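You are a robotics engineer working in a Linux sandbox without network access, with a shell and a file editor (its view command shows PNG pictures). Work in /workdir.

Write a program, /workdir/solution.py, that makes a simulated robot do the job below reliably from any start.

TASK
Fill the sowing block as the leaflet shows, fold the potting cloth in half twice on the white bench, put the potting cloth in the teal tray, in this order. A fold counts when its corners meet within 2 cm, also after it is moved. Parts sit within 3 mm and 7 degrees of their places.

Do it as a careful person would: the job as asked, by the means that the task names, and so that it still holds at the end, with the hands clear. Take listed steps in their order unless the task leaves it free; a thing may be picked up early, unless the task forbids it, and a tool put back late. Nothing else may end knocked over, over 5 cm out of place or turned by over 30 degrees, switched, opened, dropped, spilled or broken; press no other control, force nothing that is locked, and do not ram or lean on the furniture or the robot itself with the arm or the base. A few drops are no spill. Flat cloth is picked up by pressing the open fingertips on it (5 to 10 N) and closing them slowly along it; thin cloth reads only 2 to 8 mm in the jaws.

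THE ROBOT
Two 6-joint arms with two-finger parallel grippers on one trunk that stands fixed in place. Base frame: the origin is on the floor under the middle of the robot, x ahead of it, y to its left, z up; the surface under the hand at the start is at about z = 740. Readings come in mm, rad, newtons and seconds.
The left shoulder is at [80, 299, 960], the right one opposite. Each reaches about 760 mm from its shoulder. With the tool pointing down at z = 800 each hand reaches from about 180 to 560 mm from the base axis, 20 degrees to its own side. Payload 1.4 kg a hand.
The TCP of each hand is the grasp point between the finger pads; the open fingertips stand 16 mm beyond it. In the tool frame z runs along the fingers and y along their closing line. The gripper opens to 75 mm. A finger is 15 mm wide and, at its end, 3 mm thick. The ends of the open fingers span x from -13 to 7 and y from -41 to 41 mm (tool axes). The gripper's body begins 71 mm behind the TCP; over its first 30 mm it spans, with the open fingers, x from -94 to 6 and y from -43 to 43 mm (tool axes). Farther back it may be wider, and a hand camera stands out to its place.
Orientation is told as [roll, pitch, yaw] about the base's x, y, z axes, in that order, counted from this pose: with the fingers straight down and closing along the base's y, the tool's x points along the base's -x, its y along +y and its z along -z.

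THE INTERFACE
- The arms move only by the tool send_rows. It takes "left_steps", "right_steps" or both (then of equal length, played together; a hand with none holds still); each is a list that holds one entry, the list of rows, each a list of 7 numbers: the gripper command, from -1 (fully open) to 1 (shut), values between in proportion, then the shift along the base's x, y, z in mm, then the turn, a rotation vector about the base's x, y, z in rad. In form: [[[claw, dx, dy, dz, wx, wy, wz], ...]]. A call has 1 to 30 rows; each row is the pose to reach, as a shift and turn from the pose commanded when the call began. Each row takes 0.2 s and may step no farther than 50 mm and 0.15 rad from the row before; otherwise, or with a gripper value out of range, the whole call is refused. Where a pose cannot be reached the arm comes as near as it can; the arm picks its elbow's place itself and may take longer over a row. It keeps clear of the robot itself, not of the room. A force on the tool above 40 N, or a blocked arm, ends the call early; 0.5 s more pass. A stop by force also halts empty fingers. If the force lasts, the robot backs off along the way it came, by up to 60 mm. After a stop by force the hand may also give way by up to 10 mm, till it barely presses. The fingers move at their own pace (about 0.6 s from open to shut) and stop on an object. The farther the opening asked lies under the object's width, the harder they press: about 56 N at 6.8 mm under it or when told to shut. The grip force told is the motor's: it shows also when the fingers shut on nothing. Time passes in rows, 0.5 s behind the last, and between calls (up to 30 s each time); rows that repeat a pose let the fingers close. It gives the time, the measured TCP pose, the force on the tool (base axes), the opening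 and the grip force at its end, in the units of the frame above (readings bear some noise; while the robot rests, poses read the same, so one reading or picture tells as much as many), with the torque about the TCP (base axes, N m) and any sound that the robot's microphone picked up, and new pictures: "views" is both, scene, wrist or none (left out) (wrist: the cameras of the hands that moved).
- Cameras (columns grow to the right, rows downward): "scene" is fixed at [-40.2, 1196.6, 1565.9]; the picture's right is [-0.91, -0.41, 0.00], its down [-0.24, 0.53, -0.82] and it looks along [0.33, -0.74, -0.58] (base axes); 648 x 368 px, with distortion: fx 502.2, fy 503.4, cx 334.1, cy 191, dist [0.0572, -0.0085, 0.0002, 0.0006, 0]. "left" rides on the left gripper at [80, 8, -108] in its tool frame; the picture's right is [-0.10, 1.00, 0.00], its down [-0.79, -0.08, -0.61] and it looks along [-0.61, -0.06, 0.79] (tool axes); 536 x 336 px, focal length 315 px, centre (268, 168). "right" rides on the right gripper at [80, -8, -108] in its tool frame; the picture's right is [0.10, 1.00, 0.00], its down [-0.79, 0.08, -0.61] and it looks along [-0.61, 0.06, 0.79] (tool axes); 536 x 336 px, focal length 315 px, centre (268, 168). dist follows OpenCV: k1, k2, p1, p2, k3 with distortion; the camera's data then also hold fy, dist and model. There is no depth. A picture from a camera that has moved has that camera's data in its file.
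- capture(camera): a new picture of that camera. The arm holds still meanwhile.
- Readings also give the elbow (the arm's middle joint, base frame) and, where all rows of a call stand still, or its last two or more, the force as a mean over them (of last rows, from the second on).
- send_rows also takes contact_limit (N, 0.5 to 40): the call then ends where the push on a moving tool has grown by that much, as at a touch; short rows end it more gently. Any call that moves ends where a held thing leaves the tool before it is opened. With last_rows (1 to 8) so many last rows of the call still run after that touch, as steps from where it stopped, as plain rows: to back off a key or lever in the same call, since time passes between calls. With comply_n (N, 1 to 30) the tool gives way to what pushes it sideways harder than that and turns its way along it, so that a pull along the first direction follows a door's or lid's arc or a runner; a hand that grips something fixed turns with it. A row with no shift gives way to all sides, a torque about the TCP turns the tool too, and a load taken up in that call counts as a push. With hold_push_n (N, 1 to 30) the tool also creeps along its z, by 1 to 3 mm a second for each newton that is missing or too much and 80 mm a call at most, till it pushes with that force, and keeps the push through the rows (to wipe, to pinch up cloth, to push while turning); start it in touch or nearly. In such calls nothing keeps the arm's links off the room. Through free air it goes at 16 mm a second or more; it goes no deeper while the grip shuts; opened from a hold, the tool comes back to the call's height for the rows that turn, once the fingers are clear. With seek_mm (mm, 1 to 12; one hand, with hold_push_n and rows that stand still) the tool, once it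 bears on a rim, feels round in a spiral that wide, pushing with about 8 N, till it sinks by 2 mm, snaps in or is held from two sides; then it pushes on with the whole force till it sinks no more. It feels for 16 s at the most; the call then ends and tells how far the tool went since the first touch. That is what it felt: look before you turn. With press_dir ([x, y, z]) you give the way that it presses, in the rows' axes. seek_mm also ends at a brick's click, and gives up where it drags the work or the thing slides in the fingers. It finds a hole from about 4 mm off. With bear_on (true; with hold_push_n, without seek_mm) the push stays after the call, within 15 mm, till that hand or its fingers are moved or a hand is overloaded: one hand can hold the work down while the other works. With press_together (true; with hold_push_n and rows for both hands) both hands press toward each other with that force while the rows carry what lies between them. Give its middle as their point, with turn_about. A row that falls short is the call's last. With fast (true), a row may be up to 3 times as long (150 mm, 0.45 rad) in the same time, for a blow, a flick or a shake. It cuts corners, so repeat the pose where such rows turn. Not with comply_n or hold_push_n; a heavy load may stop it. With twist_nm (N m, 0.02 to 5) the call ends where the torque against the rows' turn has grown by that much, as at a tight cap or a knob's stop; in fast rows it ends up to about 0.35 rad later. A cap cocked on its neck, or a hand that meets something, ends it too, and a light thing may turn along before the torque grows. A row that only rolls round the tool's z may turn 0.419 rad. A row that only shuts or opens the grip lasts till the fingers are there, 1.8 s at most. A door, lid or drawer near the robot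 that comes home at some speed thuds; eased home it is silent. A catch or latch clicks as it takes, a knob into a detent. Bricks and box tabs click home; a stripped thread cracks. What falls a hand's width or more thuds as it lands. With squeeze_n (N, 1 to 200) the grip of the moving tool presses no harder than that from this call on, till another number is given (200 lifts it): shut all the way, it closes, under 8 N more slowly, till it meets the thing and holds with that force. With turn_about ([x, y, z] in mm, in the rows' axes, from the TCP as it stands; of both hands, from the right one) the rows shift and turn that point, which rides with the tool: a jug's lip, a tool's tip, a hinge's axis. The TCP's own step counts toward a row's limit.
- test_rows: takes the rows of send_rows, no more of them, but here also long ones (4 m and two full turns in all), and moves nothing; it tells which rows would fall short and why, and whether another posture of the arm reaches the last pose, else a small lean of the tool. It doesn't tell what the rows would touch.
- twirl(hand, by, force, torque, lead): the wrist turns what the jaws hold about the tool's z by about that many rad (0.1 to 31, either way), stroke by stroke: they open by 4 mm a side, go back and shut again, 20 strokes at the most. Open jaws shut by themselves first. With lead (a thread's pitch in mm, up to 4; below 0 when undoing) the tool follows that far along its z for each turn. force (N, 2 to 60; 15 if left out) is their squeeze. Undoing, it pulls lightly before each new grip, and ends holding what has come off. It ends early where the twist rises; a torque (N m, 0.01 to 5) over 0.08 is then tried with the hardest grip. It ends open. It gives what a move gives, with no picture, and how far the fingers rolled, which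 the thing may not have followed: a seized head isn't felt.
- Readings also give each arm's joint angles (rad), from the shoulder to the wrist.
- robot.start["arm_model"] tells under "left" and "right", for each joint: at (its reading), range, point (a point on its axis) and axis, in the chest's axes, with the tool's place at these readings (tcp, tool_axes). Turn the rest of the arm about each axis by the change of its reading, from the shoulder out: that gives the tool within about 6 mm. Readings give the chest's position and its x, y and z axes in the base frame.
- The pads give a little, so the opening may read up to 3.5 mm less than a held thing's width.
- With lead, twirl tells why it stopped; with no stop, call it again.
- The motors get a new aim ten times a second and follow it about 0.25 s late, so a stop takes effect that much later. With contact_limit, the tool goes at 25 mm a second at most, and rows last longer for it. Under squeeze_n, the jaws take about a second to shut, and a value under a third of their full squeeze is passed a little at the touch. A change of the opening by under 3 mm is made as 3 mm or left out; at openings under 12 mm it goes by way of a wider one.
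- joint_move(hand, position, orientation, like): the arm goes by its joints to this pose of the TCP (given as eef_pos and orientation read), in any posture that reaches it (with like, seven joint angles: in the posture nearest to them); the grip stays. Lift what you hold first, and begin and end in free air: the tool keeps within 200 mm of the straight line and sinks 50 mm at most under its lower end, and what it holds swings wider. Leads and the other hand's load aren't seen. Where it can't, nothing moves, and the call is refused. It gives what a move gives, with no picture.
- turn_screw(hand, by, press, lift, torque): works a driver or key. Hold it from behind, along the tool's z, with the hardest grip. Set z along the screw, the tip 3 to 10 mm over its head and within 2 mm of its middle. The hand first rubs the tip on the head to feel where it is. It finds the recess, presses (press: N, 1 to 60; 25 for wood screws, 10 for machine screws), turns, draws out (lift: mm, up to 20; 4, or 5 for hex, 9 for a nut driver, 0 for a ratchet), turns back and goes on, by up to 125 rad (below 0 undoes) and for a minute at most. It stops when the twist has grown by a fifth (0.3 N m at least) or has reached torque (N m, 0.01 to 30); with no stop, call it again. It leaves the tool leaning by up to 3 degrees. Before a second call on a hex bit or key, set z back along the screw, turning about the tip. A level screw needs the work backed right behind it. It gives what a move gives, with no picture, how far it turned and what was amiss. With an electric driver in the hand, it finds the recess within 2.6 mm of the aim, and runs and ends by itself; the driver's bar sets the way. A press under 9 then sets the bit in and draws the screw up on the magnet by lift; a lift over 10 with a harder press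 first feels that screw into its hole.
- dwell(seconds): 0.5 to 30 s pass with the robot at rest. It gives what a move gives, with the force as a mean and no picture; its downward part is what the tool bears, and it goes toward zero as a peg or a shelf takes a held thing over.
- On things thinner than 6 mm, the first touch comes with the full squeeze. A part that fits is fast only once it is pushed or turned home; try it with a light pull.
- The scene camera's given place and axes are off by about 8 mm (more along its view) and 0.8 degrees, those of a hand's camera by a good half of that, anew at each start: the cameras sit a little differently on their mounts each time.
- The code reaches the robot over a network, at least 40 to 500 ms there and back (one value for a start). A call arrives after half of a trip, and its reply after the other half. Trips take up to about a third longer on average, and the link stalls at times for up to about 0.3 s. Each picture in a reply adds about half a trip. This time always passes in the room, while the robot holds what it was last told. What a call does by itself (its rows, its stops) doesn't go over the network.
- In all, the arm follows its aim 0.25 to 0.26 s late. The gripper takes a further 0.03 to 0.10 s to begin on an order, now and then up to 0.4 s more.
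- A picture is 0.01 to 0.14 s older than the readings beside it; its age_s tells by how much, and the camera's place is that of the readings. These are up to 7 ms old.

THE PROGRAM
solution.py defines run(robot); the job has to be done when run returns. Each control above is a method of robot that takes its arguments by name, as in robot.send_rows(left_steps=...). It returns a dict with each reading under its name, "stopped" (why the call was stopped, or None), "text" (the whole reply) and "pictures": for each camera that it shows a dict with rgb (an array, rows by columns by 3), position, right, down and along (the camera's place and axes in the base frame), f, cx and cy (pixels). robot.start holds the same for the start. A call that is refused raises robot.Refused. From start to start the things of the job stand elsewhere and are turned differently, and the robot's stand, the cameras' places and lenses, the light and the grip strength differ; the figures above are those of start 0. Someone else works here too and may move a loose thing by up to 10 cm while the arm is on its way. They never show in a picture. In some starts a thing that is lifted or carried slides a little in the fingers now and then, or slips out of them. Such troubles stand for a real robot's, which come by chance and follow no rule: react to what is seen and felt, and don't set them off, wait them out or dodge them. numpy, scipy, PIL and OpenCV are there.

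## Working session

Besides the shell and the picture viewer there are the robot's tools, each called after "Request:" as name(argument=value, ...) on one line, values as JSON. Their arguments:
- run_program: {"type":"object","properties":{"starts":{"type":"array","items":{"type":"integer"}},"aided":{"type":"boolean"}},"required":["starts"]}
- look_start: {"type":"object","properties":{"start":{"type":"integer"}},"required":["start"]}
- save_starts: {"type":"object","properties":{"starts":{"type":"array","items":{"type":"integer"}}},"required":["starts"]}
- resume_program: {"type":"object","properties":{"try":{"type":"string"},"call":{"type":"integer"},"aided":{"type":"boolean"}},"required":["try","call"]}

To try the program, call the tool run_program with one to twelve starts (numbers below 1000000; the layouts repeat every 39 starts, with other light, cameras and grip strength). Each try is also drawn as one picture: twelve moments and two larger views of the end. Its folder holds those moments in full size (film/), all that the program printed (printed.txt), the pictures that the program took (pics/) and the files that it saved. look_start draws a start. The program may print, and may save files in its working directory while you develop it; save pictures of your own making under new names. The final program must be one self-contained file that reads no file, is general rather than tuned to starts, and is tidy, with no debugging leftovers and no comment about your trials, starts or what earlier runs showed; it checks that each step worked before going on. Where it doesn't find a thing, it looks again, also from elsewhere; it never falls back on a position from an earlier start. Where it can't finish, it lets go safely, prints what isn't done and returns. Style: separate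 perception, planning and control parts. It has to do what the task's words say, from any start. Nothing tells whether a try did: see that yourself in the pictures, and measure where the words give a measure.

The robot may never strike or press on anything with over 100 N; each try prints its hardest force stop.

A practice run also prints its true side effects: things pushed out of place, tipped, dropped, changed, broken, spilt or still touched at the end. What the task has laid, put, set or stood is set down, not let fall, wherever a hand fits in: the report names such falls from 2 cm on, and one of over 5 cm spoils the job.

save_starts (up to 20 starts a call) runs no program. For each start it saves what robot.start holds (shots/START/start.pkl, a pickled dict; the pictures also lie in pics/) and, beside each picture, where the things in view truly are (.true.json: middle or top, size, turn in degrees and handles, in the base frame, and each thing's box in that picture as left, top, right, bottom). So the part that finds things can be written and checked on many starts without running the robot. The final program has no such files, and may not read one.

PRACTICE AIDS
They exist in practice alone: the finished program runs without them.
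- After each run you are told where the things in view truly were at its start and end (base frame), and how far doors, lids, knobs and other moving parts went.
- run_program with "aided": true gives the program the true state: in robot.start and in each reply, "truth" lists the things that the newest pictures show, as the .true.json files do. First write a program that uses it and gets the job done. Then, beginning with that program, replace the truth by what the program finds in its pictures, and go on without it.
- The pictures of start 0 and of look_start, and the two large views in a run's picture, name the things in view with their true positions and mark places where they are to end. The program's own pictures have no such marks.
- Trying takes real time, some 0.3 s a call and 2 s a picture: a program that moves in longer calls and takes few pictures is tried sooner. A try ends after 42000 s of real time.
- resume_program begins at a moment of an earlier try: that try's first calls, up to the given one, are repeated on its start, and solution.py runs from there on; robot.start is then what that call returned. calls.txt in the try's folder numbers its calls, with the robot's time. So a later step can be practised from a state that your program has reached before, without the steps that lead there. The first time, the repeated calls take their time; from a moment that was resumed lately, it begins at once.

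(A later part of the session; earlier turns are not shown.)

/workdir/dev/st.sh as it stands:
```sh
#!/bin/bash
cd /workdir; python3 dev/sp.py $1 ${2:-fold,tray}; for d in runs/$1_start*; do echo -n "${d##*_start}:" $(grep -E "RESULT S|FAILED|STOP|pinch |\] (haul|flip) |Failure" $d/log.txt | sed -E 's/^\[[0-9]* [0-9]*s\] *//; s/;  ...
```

Request:
run_program(starts=[41,61,63,64,65,66,67,68,69,70,71,72], aided=true)

```text
start 41: the program ran to its end; ended at 1728 s after 847 calls; force stops 0; side effects: none; picture: runs/084_start41/film.png
truly, at the start (base frame, mm): sowing block middle [602.0, 335.0, 754.0], turned -88.0 degrees; red seed tube middle [461.0, 261.0, 769.0], turned 18.0 degrees; yellow seed tube middle [381.0, 247.0, 769.0], turned -112.0 degrees; blue seed tube middle [480.0, 395.0, 769.0], turned -179.0 degrees; green seed tube middle [518.0, 515.0, 769.0], turned -113.0 degrees; purple seed tube middle [424.0, 319.0, 769.0], turned -180.0 degrees; soil tamper middle [424.0, 428.0, 775.0], turned -5.0 degrees; dust blower middle [399.0, 518.0, 782.0], turned 89.0 degrees; leaf brush middle [368.0, 426.0, 781.0], turned -34.0 degrees; dropper bottle middle [464.0, 210.0, 780.0], turned 21.0 degrees; seedling dibber middle [325.0, 114.0, 784.0], turned -52.0 degrees; potting cloth middle [538.0, 19.0, 741.0], its own corners [[355.0, 180.0, 742.0], [369.0, -144.0, 741.0], [712.0, -135.0, 741.0], [698.0, 189.0, 741.0]], 100% lying open; white bench top [648.0, 50.0, 740.0], turned -90.0 degrees; teal tray top [562.0, -343.0, 744.0], turned -69.0 degrees
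truly, at the end (base frame, mm): sowing block middle [603.0, 335.0, 754.0], turned -88.0 degrees; red seed tube middle [630.0, 438.0, 779.0], turned 97.0 degrees; yellow seed tube middle [632.0, 387.0, 779.0], turned -103.0 degrees; blue seed tube middle [632.0, 336.0, 779.0], turned 172.0 degrees; green seed tube middle [635.0, 285.0, 779.0], turned -129.0 degrees; purple seed tube middle [637.0, 234.0, 779.0], turned 170.0 degrees; soil tamper middle [569.0, 436.0, 785.0], turned 10.0 degrees; dust blower middle [571.0, 385.0, 792.0], turned 66.0 degrees; leaf brush middle [388.0, 227.0, 781.0], turned -69.0 degrees; dropper bottle middle [574.0, 283.0, 790.0], turned 101.0 degrees; seedling dibber middle [575.0, 232.0, 794.0], turned -21.0 degrees; potting cloth middle [538.0, 19.0, 741.0], its own corners [[355.0, 180.0, 742.0], [369.0, -144.0, 741.0], [712.0, -135.0, 741.0], [698.0, 189.0, 741.0]], 100% lying open; white bench top [648.0, 50.0, 740.0], turned -90.0 degrees; teal tray top [562.0, -343.0, 744.0], turned -69.0 degrees; teal tray middle [562.0, -343.0, 752.0], turned -69.0 degrees
Stopped: the leaf brush does not go into its hole. Not done: fill the sowing block; fold the cloth in half; fold it in half again; put the cloth in the teal tray.

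start 61: the program ran to its end; ended at 1005 s after 614 calls; force stops 0; side effects: none; picture: runs/084_start61/film.png
truly, at the start (base frame, mm): sowing block middle [524.0, 335.0, 754.0], turned -103.0 degrees; red seed tube middle [318.0, 181.0, 769.0], turned 82.0 degrees; yellow seed tube middle [335.0, 387.0, 769.0], turned -125.0 degrees; blue seed tube middle [379.0, 241.0, 769.0], turned 100.0 degrees; green seed tube middle [250.0, 411.0, 769.0], turned 127.0 degrees; purple seed tube middle [373.0, 514.0, 769.0], turned -48.0 degrees; soil tamper middle [398.0, 427.0, 775.0], turned 16.0 degrees; dust blower middle [292.0, 258.0, 782.0], turned -63.0 degrees; leaf brush middle [320.0, 441.0, 781.0], turned -5.0 degrees; dropper bottle middle [215.0, 329.0, 780.0], turned 140.0 degrees; seedling dibber middle [395.0, 348.0, 784.0], turned 174.0 degrees; potting cloth middle [404.0, -34.0, 741.0], its own corners [[218.0, 123.0, 742.0], [238.0, -200.0, 741.0], [581.0, -185.0, 741.0], [561.0, 138.0, 741.0]], 100% lying open; white bench top [498.0, 0.0, 740.0], turned -90.0 degrees
truly, at the end (base frame, mm): sowing block middle [524.0, 335.0, 754.0], turned -103.0 degrees; red seed tube middle [578.0, 427.0, 779.0], turned 160.0 degrees; soil tamper middle [520.0, 442.0, 785.0], turned 12.0 degrees; dust blower middle [508.0, 392.0, 792.0], turned 10.0 degrees; potting cloth middle [404.0, -388.0, 749.0], its own corners [[328.0, -303.0, 759.0], [339.0, -306.0, 745.0], [335.0, -302.0, 747.0], [334.0, -301.0, 757.0]], 26% lying open; white bench top [498.0, 0.0, 740.0], turned -90.0 degrees; teal tray top [417.0, -391.0, 744.0], turned -106.0 degrees; teal tray middle [417.0, -391.0, 752.0], turned -106.0 degrees
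Done: the block is filled, and the cloth lies in the tray, folded twice.

start 63: the program ran to its end; ended at 1357 s after 652 calls; force stops 0; side effects: none; picture: runs/084_start63/film.png
truly, at the start (base frame, mm): sowing block middle [531.0, 337.0, 754.0], turned 89.0 degrees; red seed tube middle [292.0, 436.0, 769.0], turned -5.0 degrees; yellow seed tube middle [302.0, 247.0, 769.0], turned 6.0 degrees; blue seed tube middle [244.0, 325.0, 769.0], turned 100.0 degrees; green seed tube middle [263.0, 201.0, 769.0], turned 68.0 degrees; purple seed tube middle [203.0, 183.0, 769.0], turned 146.0 degrees; soil tamper middle [293.0, 506.0, 775.0], turned 29.0 degrees; dust blower middle [425.0, 269.0, 782.0], turned 150.0 degrees; leaf brush middle [318.0, 153.0, 781.0], turned -35.0 degrees; dropper bottle middle [373.0, 473.0, 780.0], turned -4.0 degrees; seedling dibber middle [408.0, 413.0, 784.0], turned 153.0 degrees; potting cloth middle [425.0, -42.0, 741.0], its own corners [[247.0, 124.0, 742.0], [252.0, -200.0, 741.0], [595.0, -201.0, 741.0], [590.0, 123.0, 741.0]], 100% lying open; white bench top [498.0, 0.0, 740.0], turned -90.0 degrees; teal tray top [399.0, -340.0, 744.0], turned -90.0 degrees; teal tray middle [399.0, -340.0, 752.0], turned -90.0 degrees
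truly, at the end (base frame, mm): sowing block middle [531.0, 337.0, 754.0], turned 89.0 degrees; red seed tube middle [499.0, 236.0, 779.0], turned -74.0 degrees; yellow seed tube middle [500.0, 286.0, 779.0], turned -52.0 degrees; soil tamper middle [558.0, 234.0, 785.0], turned -50.0 degrees; seedling dibber middle [562.0, 438.0, 794.0], turned 151.0 degrees; potting cloth middle [391.0, -341.0, 749.0], its own corners [[300.0, -276.0, 758.0], [304.0, -280.0, 745.0], [302.0, -276.0, 747.0], [308.0, -267.0, 750.0]], 26% lying open; white bench top [498.0, 0.0, 740.0], turned -90.0 degrees; teal tray top [399.0, -340.0, 744.0], turned -90.0 degrees; teal tray middle [399.0, -340.0, 752.0], turned -90.0 degrees
Done: the block is filled, and the cloth lies in the tray, folded twice.

start 64: the program ran to its end; ended at 1149 s after 665 calls; force stops 0; side effects: none; picture: runs/084_start64/film.png
truly, at the start (base frame, mm): sowing block middle [549.0, 258.0, 754.0], turned -95.0 degrees; red seed tube middle [414.0, 220.0, 769.0], turned 160.0 degrees; yellow seed tube middle [340.0, 160.0, 769.0], turned -169.0 degrees; blue seed tube middle [234.0, 140.0, 769.0], turned -175.0 degrees; green seed tube middle [315.0, 351.0, 769.0], turned -44.0 degrees; purple seed tube middle [436.0, 353.0, 769.0], turned 176.0 degrees; soil tamper middle [378.0, 347.0, 775.0], turned -42.0 degrees; dust blower middle [493.0, 487.0, 782.0], turned -101.0 degrees; leaf brush middle [234.0, 203.0, 781.0], turned -132.0 degrees; dropper bottle middle [348.0, 209.0, 780.0], turned 173.0 degrees; seedling dibber middle [294.0, 126.0, 784.0], turned -138.0 degrees; potting cloth middle [478.0, -99.0, 741.0], its own corners [[302.0, 69.0, 742.0], [303.0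, -255.0, 741.0], [646.0, -260.0, 741.0], [644.0, 64.0, 741.0]], 100% lying open; white bench top [548.0, -50.0, 740.0], turned -90.0 degrees
truly, at the end (base frame, mm): sowing block middle [549.0, 258.0, 754.0], turned -95.0 degrees; red seed tube middle [588.0, 357.0, 779.0], turned -151.0 degrees; yellow seed tube middle [584.0, 306.0, 779.0], turned -72.0 degrees; blue seed tube middle [580.0, 255.0, 779.0], turned -87.0 degrees; green seed tube middle [574.0, 204.0, 779.0], turned -126.0 degrees; purple seed tube middle [572.0, 153.0, 779.0], turned 152.0 degrees; soil tamper middle [528.0, 362.0, 785.0], turned -23.0 degrees; dust blower middle [525.0, 311.0, 792.0], turned -122.0 degrees; potting cloth middle [499.0, -415.0, 749.0], its own corners [[393.0, -370.0, 757.0], [403.0, -373.0, 745.0], [400.0, -370.0, 747.0], [400.0, -366.0, 757.0]], 27% lying open; white bench top [548.0, -50.0, 740.0], turned -90.0 degrees; teal tray top [503.0, -412.0, 744.0], turned -76.0 degrees; teal tray middle [503.0, -412.0, 752.0], turned -76.0 degrees
Done: the block is filled, and the cloth lies in the tray, folded twice.

start 65: the program ran to its end; ended at 1232 s after 727 calls; force stops 0; side effects: none; picture: runs/084_start65/film.png
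truly, at the start (base frame, mm): sowing block middle [670.0, 392.0, 754.0], turned -77.0 degrees; red seed tube middle [422.0, 353.0, 769.0], turned 99.0 degrees; yellow seed tube middle [535.0, 335.0, 769.0], turned -48.0 degrees; blue seed tube middle [477.0, 586.0, 769.0], turned 129.0 degrees; green seed tube middle [358.0, 495.0, 769.0], turned -179.0 degrees; purple seed tube middle [336.0, 143.0, 769.0], turned -19.0 degrees; soil tamper middle [442.0, 436.0, 775.0], turned -124.0 degrees; dust blower middle [525.0, 467.0, 782.0], turned -64.0 degrees; leaf brush middle [401.0, 277.0, 781.0], turned 61.0 degrees; dropper bottle middle [413.0, 550.0, 780.0], turned 178.0 degrees; seedling dibber middle [473.0, 296.0, 784.0], turned -129.0 degrees; potting cloth middle [560.0, 10.0, 741.0], its own corners [[373.0, 165.0, 742.0], [396.0, -158.0, 741.0], [739.0, -139.0, 741.0], [715.0, 184.0, 741.0]], 100% lying open; white bench top [648.0, 50.0, 740.0], turned -90.0 degrees; teal tray top [475.0, -295.0, 744.0], turned -91.0 degrees; teal tray middle [475.0, -295.0, 752.0], turned -91.0 degrees
truly, at the end (base frame, mm): sowing block middle [670.0, 392.0, 754.0], turned -77.0 degrees; red seed tube middle [676.0, 498.0, 779.0], turned 99.0 degrees; yellow seed tube middle [688.0, 448.0, 779.0], turned -9.0 degrees; blue seed tube middle [698.0, 398.0, 779.0], turned 124.0 degrees; green seed tube middle [709.0, 349.0, 779.0], turned 153.0 degrees; purple seed tube middle [721.0, 300.0, 779.0], turned 30.0 degrees; soil tamper middle [616.0, 484.0, 785.0], turned -125.0 degrees; dust blower middle [629.0, 435.0, 792.0], turned -70.0 degrees; leaf brush middle [639.0, 385.0, 791.0], turned 83.0 degrees; dropper bottle middle [651.0, 335.0, 790.0], turned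 146.0 degrees; seedling dibber middle [662.0, 286.0, 794.0], turned 46.0 degrees; potting cloth middle [469.0, -296.0, 749.0], its own corners [[379.0, -231.0, 757.0], [383.0, -235.0, 745.0], [381.0, -229.0, 747.0], [382.0, -226.0, 756.0]], 26% lying open; white bench top [648.0, 50.0, 740.0], turned -90.0 degrees; teal tray top [475.0, -295.0, 744.0], turned -91.0 degrees; teal tray middle [475.0, -295.0, 752.0], turned -91.0 degrees
Done: the block is filled, and the cloth lies in the tray, folded twice.

start 66: the program ran to its end; ended at 2854 s after 1489 calls; force stops 0; side effects: none; picture: runs/084_start66/film.png
truly, at the start (base frame, mm): sowing block middle [557.0, 412.0, 754.0], turned 93.0 degrees; red seed tube middle [377.0, 284.0, 769.0], turned -89.0 degrees; yellow seed tube middle [403.0, 365.0, 769.0], turned 11.0 degrees; blue seed tube middle [375.0, 538.0, 769.0], turned -178.0 degrees; green seed tube middle [289.0, 324.0, 769.0], turned 100.0 degrees; purple seed tube middle [571.0, 218.0, 769.0], turned -6.0 degrees; soil tamper middle [444.0, 559.0, 775.0], turned 8.0 degrees; dust blower middle [279.0, 478.0, 782.0], turned -90.0 degrees; leaf brush middle [443.0, 290.0, 781.0], turned -110.0 degrees; dropper bottle middle [368.0, 417.0, 780.0], turned -166.0 degrees; seedling dibber middle [308.0, 231.0, 784.0], turned -82.0 degrees; potting cloth middle [402.0, 34.0, 741.0], its own corners [[220.0, 195.0, 742.0], [233.0, -128.0, 741.0], [576.0, -120.0, 741.0], [562.0, 203.0, 741.0]], 100% lying open; white bench top [548.0, 50.0, 740.0], turned -90.0 degrees; teal tray top [436.0, -298.0, 744.0], turned -105.0 degrees; teal tray middle [436.0, -298.0, 752.0], turned -105.0 degrees
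truly, at the end (base frame, mm): sowing block middle [557.0, 412.0, 754.0], turned 93.0 degrees; red seed tube middle [377.0, 284.0, 769.0], turned -89.0 degrees; yellow seed tube middle [388.0, 376.0, 769.0], turned 24.0 degrees; green seed tube middle [289.0, 324.0, 769.0], turned 100.0 degrees; purple seed tube middle [571.0, 218.0, 769.0], turned -6.0 degrees; soil tamper middle [368.0, 158.0, 777.0], turned -59.0 degrees; dust blower middle [452.0, 186.0, 784.0], turned -144.0 degrees; leaf brush middle [443.0, 290.0, 781.0], turned -110.0 degrees; potting cloth middle [402.0, 34.0, 741.0], its own corners [[220.0, 195.0, 742.0], [233.0, -128.0, 741.0], [576.0, -120.0, 741.0], [562.0, 203.0, 741.0]], 100% lying open; white bench top [548.0, 50.0, 740.0], turned -90.0 degrees; teal tray top [436.0, -298.0, 744.0], turned -105.0 degrees; teal tray middle [436.0, -298.0, 752.0], turned -105.0 degrees
Stopped: the block does not get full. Not done: fill the sowing block; fold the cloth in half; fold it in half again; put the cloth in the teal tray.

start 67: the program ran to its end; ended at 1025 s after 640 calls; force stops 0; side effects: none; picture: runs/084_start67/film.png
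truly, at the start (base frame, mm): sowing block middle [558.0, 395.0, 754.0], turned -99.0 degrees; red seed tube middle [422.0, 480.0, 769.0], turned -165.0 degrees; yellow seed tube middle [397.0, 392.0, 769.0], turned -137.0 degrees; blue seed tube middle [281.0, 444.0, 769.0], turned 47.0 degrees; green seed tube middle [349.0, 450.0, 769.0], turned -18.0 degrees; purple seed tube middle [248.0, 369.0, 769.0], turned 97.0 degrees; soil tamper middle [422.0, 552.0, 775.0], turned -42.0 degrees; dust blower middle [350.0, 511.0, 782.0], turned -52.0 degrees; leaf brush middle [282.0, 235.0, 781.0], turned -146.0 degrees; dropper bottle middle [413.0, 306.0, 780.0], turned -49.0 degrees; seedling dibber middle [295.0, 314.0, 784.0], turned -9.0 degrees; potting cloth middle [457.0, 26.0, 741.0], its own corners [[272.0, 184.0, 742.0], [291.0, -139.0, 741.0], [633.0, -126.0, 741.0], [614.0, 197.0, 741.0]], 100% lying open; white bench top [548.0, 50.0, 740.0], turned -90.0 degrees
truly, at the end (base frame, mm): sowing block middle [558.0, 395.0, 754.0], turned -99.0 degrees; red seed tube middle [604.0, 492.0, 779.0], turned -152.0 degrees; yellow seed tube middle [596.0, 441.0, 779.0], turned -118.0 degrees; blue seed tube middle [588.0, 390.0, 779.0], turned 4.0 degrees; soil tamper middle [543.0, 500.0, 785.0], turned -54.0 degrees; dust blower middle [537.0, 450.0, 792.0], turned -70.0 degrees; leaf brush middle [529.0, 400.0, 791.0], turned -28.0 degrees; potting cloth middle [470.0, -311.0, 749.0], its own corners [[409.0, -215.0, 758.0], [416.0, -221.0, 745.0], [414.0, -216.0, 747.0], [417.0, -214.0, 757.0]], 27% lying open; teal tray top [482.0, -310.0, 744.0], turned -113.0 degrees; teal tray middle [482.0, -310.0, 752.0], turned -113.0 degrees
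Done: the block is filled, and the cloth lies in the tray, folded twice.

start 68: the program ran to its end; ended at 2320 s after 1665 calls; force stops 0; side effects: none; picture: runs/084_start68/film.png
truly, at the start (base frame, mm): sowing block middle [637.0, 342.0, 754.0], turned 97.0 degrees; red seed tube middle [397.0, 334.0, 769.0], turned -167.0 degrees; yellow seed tube middle [481.0, 250.0, 769.0], turned -12.0 degrees; blue seed tube middle [505.0, 405.0, 769.0], turned -85.0 degrees; green seed tube middle [359.0, 245.0, 769.0], turned 8.0 degrees; purple seed tube middle [490.0, 174.0, 769.0], turned 57.0 degrees; soil tamper middle [513.0, 461.0, 775.0], turned -177.0 degrees; dust blower middle [489.0, 547.0, 782.0], turned -145.0 degrees; leaf brush middle [295.0, 200.0, 781.0], turned -11.0 degrees; dropper bottle middle [313.0, 475.0, 780.0], turned 128.0 degrees; seedling dibber middle [335.0, 401.0, 784.0], turned -1.0 degrees; potting cloth middle [460.0, -25.0, 741.0], its own corners [[270.0, 127.0, 742.0], [299.0, -195.0, 741.0], [641.0, -171.0, 741.0], [612.0, 151.0, 741.0]], 100% lying open; white bench top [598.0, 0.0, 740.0], turned -90.0 degrees; teal tray top [571.0, -371.0, 744.0], turned -63.0 degrees
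truly, at the end (base frame, mm): sowing block middle [637.0, 342.0, 754.0], turned 97.0 degrees; red seed tube middle [621.0, 236.0, 779.0], turned 152.0 degrees; yellow seed tube middle [615.0, 288.0, 779.0], turned 3.0 degrees; blue seed tube middle [609.0, 338.0, 779.0], turned -164.0 degrees; purple seed tube middle [596.0, 440.0, 779.0], turned 89.0 degrees; leaf brush middle [389.0, 226.0, 781.0], turned -2.0 degrees; dropper bottle middle [313.0, 475.0, 780.0], turned 128.0 degrees; seedling dibber middle [655.0, 446.0, 794.0], turned -36.0 degrees; potting cloth middle [460.0, -25.0, 741.0], its own corners [[270.0, 127.0, 742.0], [299.0, -195.0, 741.0], [641.0, -171.0, 741.0], [612.0, 151.0, 741.0]], 100% lying open; teal tray top [571.0, -371.0, 744.0], turned -63.0 degrees; teal tray middle [571.0, -371.0, 752.0], turned -63.0 degrees; black point tile middle [301.0, 906.0, 766.0], turned -90.0 degrees
Stopped: the block does not get full. Not done: fill the sowing block; fold the cloth in half; fold it in half again; put the cloth in the teal tray.

start 69: the program ran to its end; ended at 923 s after 508 calls; force stops 0; side effects: none; picture: runs/084_start69/film.png
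truly, at the start (base frame, mm): sowing block middle [552.0, 238.0, 754.0], turned -86.0 degrees; red seed tube middle [283.0, 139.0, 769.0], turned -175.0 degrees; yellow seed tube middle [307.0, 356.0, 769.0], turned -33.0 degrees; blue seed tube middle [349.0, 302.0, 769.0], turned -23.0 degrees; green seed tube middle [221.0, 277.0, 769.0], turned -140.0 degrees; purple seed tube middle [436.0, 447.0, 769.0], turned 103.0 degrees; soil tamper middle [375.0, 125.0, 775.0], turned -121.0 degrees; dust blower middle [440.0, 375.0, 782.0], turned -112.0 degrees; leaf brush middle [372.0, 508.0, 781.0], turned -68.0 degrees; dropper bottle middle [287.0, 218.0, 780.0], turned -93.0 degrees; seedling dibber middle [404.0, 199.0, 784.0], turned 92.0 degrees; potting cloth middle [474.0, -86.0, 741.0], its own corners [[271.0, 48.0, 742.0], [330.0, -271.0, 741.0], [667.0, -215.0, 741.0], [609.0, 104.0, 741.0]], 100% lying open; white bench top [548.0, -50.0, 740.0], turned -90.0 degrees; teal tray top [526.0, -365.0, 744.0], turned -91.0 degrees
truly, at the end (base frame, mm): sowing block middle [552.0, 238.0, 754.0], turned -86.0 degrees; red seed tube middle [576.0, 342.0, 779.0], turned -64.0 degrees; yellow seed tube middle [579.0, 291.0, 779.0], turned -26.0 degrees; blue seed tube middle [582.0, 240.0, 779.0], turned -30.0 degrees; green seed tube middle [585.0, 188.0, 779.0], turned -73.0 degrees; purple seed tube middle [589.0, 137.0, 779.0], turned 64.0 degrees; dust blower middle [519.0, 286.0, 792.0], turned -124.0 degrees; leaf brush middle [523.0, 237.0, 791.0], turned 180.0 degrees; dropper bottle middle [526.0, 185.0, 790.0], turned -157.0 degrees; potting cloth middle [360.0, 3.0, 747.0], its own corners [[404.0, 156.0, 741.0], [423.0, -118.0, 741.0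], [499.0, -69.0, 741.0], [396.0, 161.0, 741.0]], 45% lying open; white bench top [548.0, -50.0, 740.0], turned -90.0 degrees; teal tray top [502.0, -267.0, 745.0], turned -104.0 degrees; teal tray middle [502.0, -267.0, 753.0], turned -104.0 degrees
Stopped: the cloth lies crumpled. Not done: fold it in half again; put the cloth in the teal tray.

start 70: the program ran to its end; ended at 1069 s after 668 calls; force stops 0; side effects: none; picture: runs/084_start70/film.png
truly, at the start (base frame, mm): sowing block middle [596.0, 344.0, 754.0], turned 101.0 degrees; red seed tube middle [472.0, 525.0, 769.0], turned 47.0 degrees; yellow seed tube middle [306.0, 419.0, 769.0], turned -1.0 degrees; blue seed tube middle [308.0, 194.0, 769.0], turned -108.0 degrees; green seed tube middle [474.0, 291.0, 769.0], turned -165.0 degrees; purple seed tube middle [376.0, 411.0, 769.0], turned -29.0 degrees; soil tamper middle [438.0, 395.0, 775.0], turned 122.0 degrees; dust blower middle [404.0, 498.0, 782.0], turned 6.0 degrees; leaf brush middle [399.0, 334.0, 781.0], turned 62.0 degrees; dropper bottle middle [406.0, 238.0, 780.0], turned -133.0 degrees; seedling dibber middle [347.0, 275.0, 784.0], turned -96.0 degrees; potting cloth middle [504.0, -36.0, 741.0], its own corners [[322.0, 125.0, 742.0], [335.0, -198.0, 741.0], [678.0, -190.0, 741.0], [664.0, 133.0, 741.0]], 100% lying open; white bench top [598.0, 0.0, 740.0], turned -90.0 degrees
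truly, at the end (base frame, mm): sowing block middle [596.0, 344.0, 754.0], turned 101.0 degrees; red seed tube middle [587.0, 238.0, 779.0], turned -19.0 degrees; yellow seed tube middle [577.0, 287.0, 779.0], turned -98.0 degrees; blue seed tube middle [567.0, 337.0, 779.0], turned -80.0 degrees; green seed tube middle [557.0, 388.0, 779.0], turned -154.0 degrees; purple seed tube middle [548.0, 438.0, 779.0], turned -3.0 degrees; soil tamper middle [645.0, 249.0, 785.0], turned 100.0 degrees; dust blower middle [635.0, 299.0, 792.0], turned -24.0 degrees; leaf brush middle [625.0, 350.0, 791.0], turned 62.0 degrees; dropper bottle middle [617.0, 400.0, 790.0], turned -103.0 degrees; seedling dibber middle [606.0, 449.0, 794.0], turned -67.0 degrees; potting cloth middle [479.0, -390.0, 749.0], its own corners [[369.0, -351.0, 758.0], [381.0, -353.0, 745.0], [378.0, -348.0, 747.0], [376.0, -345.0, 752.0]], 27% lying open; white bench top [598.0, 0.0, 740.0], turned -90.0 degrees; teal tray top [477.0, -387.0, 744.0], turned -67.0 degrees; teal tray middle [477.0, -387.0, 752.0], turned -67.0 degrees
Done: the block is filled, and the cloth lies in the tray, folded twice.

start 71: the program ran to its end; ended at 1100 s after 611 calls; force stops 0; side effects: none; picture: runs/084_start71/film.png
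truly, at the start (base frame, mm): sowing block middle [576.0, 399.0, 754.0], turned -86.0 degrees; red seed tube middle [435.0, 478.0, 769.0], turned 51.0 degrees; yellow seed tube middle [441.0, 312.0, 769.0], turned -67.0 degrees; blue seed tube middle [466.0, 382.0, 769.0], turned -130.0 degrees; green seed tube middle [589.0, 213.0, 769.0], turned -178.0 degrees; purple seed tube middle [359.0, 183.0, 769.0], turned 157.0 degrees; soil tamper middle [312.0, 345.0, 775.0], turned -56.0 degrees; dust blower middle [350.0, 254.0, 782.0], turned -99.0 degrees; leaf brush middle [474.0, 194.0, 781.0], turned 16.0 degrees; dropper bottle middle [364.0, 441.0, 780.0], turned -143.0 degrees; seedling dibber middle [312.0, 403.0, 784.0], turned -117.0 degrees; potting cloth middle [510.0, -30.0, 741.0], its own corners [[328.0, 131.0, 742.0], [341.0, -192.0, 741.0], [683.0, -185.0, 741.0], [670.0, 138.0, 741.0]], 100% lying open; white bench top [598.0, 0.0, 740.0], turned -90.0 degrees; teal tray top [563.0, -353.0, 744.0], turned -95.0 degrees
truly, at the end (base frame, mm): sowing block middle [576.0, 399.0, 754.0], turned -86.0 degrees; red seed tube middle [599.0, 504.0, 779.0], turned 96.0 degrees; yellow seed tube middle [603.0, 452.0, 779.0], turned -23.0 degrees; blue seed tube middle [607.0, 402.0, 779.0], turned -130.0 degrees; green seed tube middle [611.0, 350.0, 779.0], turned -163.0 degrees; purple seed tube middle [615.0, 300.0, 779.0], turned 178.0 degrees; soil tamper middle [538.0, 499.0, 785.0], turned -53.0 degrees; dust blower middle [542.0, 447.0, 792.0], turned -73.0 degrees; leaf brush middle [546.0, 396.0, 791.0], turned 114.0 degrees; dropper bottle middle [551.0, 347.0, 790.0], turned -93.0 degrees; seedling dibber middle [554.0, 295.0, 794.0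], turned -149.0 degrees; potting cloth middle [563.0, -358.0, 749.0], its own corners [[489.0, -272.0, 759.0], [493.0, -278.0, 745.0], [491.0, -274.0, 747.0], [496.0, -268.0, 750.0]], 26% lying open; white bench top [598.0, 0.0, 740.0], turned -90.0 degrees; teal tray top [563.0, -353.0, 744.0], turned -95.0 degrees; teal tray middle [563.0, -353.0, 752.0], turned -95.0 degrees
Done: the block is filled, and the cloth lies in the tray, folded twice.

start 72: the program ran to its end; ended at 985 s after 611 calls; force stops 0; side effects: none; picture: runs/084_start72/film.png
truly, at the start (base frame, mm): sowing block middle [576.0, 253.0, 754.0], turned -86.0 degrees; red seed tube middle [324.0, 252.0, 769.0], turned -116.0 degrees; yellow seed tube middle [380.0, 285.0, 769.0], turned -172.0 degrees; blue seed tube middle [505.0, 445.0, 769.0], turned 38.0 degrees; green seed tube middle [308.0, 136.0, 769.0], turned -43.0 degrees; purple seed tube middle [375.0, 171.0, 769.0], turned -159.0 degrees; soil tamper middle [225.0, 285.0, 775.0], turned 83.0 degrees; dust blower middle [436.0, 163.0, 782.0], turned -144.0 degrees; leaf brush middle [348.0, 477.0, 781.0], turned -149.0 degrees; dropper bottle middle [447.0, 285.0, 780.0], turned 69.0 degrees; seedling dibber middle [282.0, 446.0, 784.0], turned -59.0 degrees; potting cloth middle [468.0, -97.0, 741.0], its own corners [[287.0, 65.0, 742.0], [298.0, -258.0, 741.0], [641.0, -253.0, 741.0], [630.0, 71.0, 741.0]], 100% lying open; white bench top [548.0, -50.0, 740.0], turned -90.0 degrees; teal tray top [389.0, -402.0, 744.0], turned -95.0 degrees
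truly, at the end (base frame, mm): sowing block middle [576.0, 253.0, 754.0], turned -86.0 degrees; red seed tube middle [600.0, 356.0, 779.0], turned -89.0 degrees; yellow seed tube middle [604.0, 306.0, 779.0], turned -169.0 degrees; blue seed tube middle [607.0, 255.0, 779.0], turned 16.0 degrees; green seed tube middle [610.0, 204.0, 779.0], turned 0.0 degrees; purple seed tube middle [614.0, 153.0, 779.0], turned -151.0 degrees; soil tamper middle [540.0, 353.0, 785.0], turned 75.0 degrees; dust blower middle [542.0, 301.0, 792.0], turned -123.0 degrees; leaf brush middle [547.0, 252.0, 791.0], turned 113.0 degrees; dropper bottle middle [549.0, 199.0, 790.0], turned 0.0 degrees; seedling dibber middle [552.0, 149.0, 794.0], turned -179.0 degrees; potting cloth middle [378.0, -401.0, 749.0], its own corners [[287.0, -334.0, 759.0], [298.0, -333.0, 745.0], [295.0, -330.0, 747.0], [301.0, -331.0, 759.0]], 26% lying open; white bench top [548.0, -50.0, 740.0], turned -90.0 degrees; teal tray top [389.0, -402.0, 744.0], turned -95.0 degrees; teal tray middle [389.0, -402.0, 752.0], turned -95.0 degrees
Done: the block is filled, and the cloth lies in the tray, folded twice.
```

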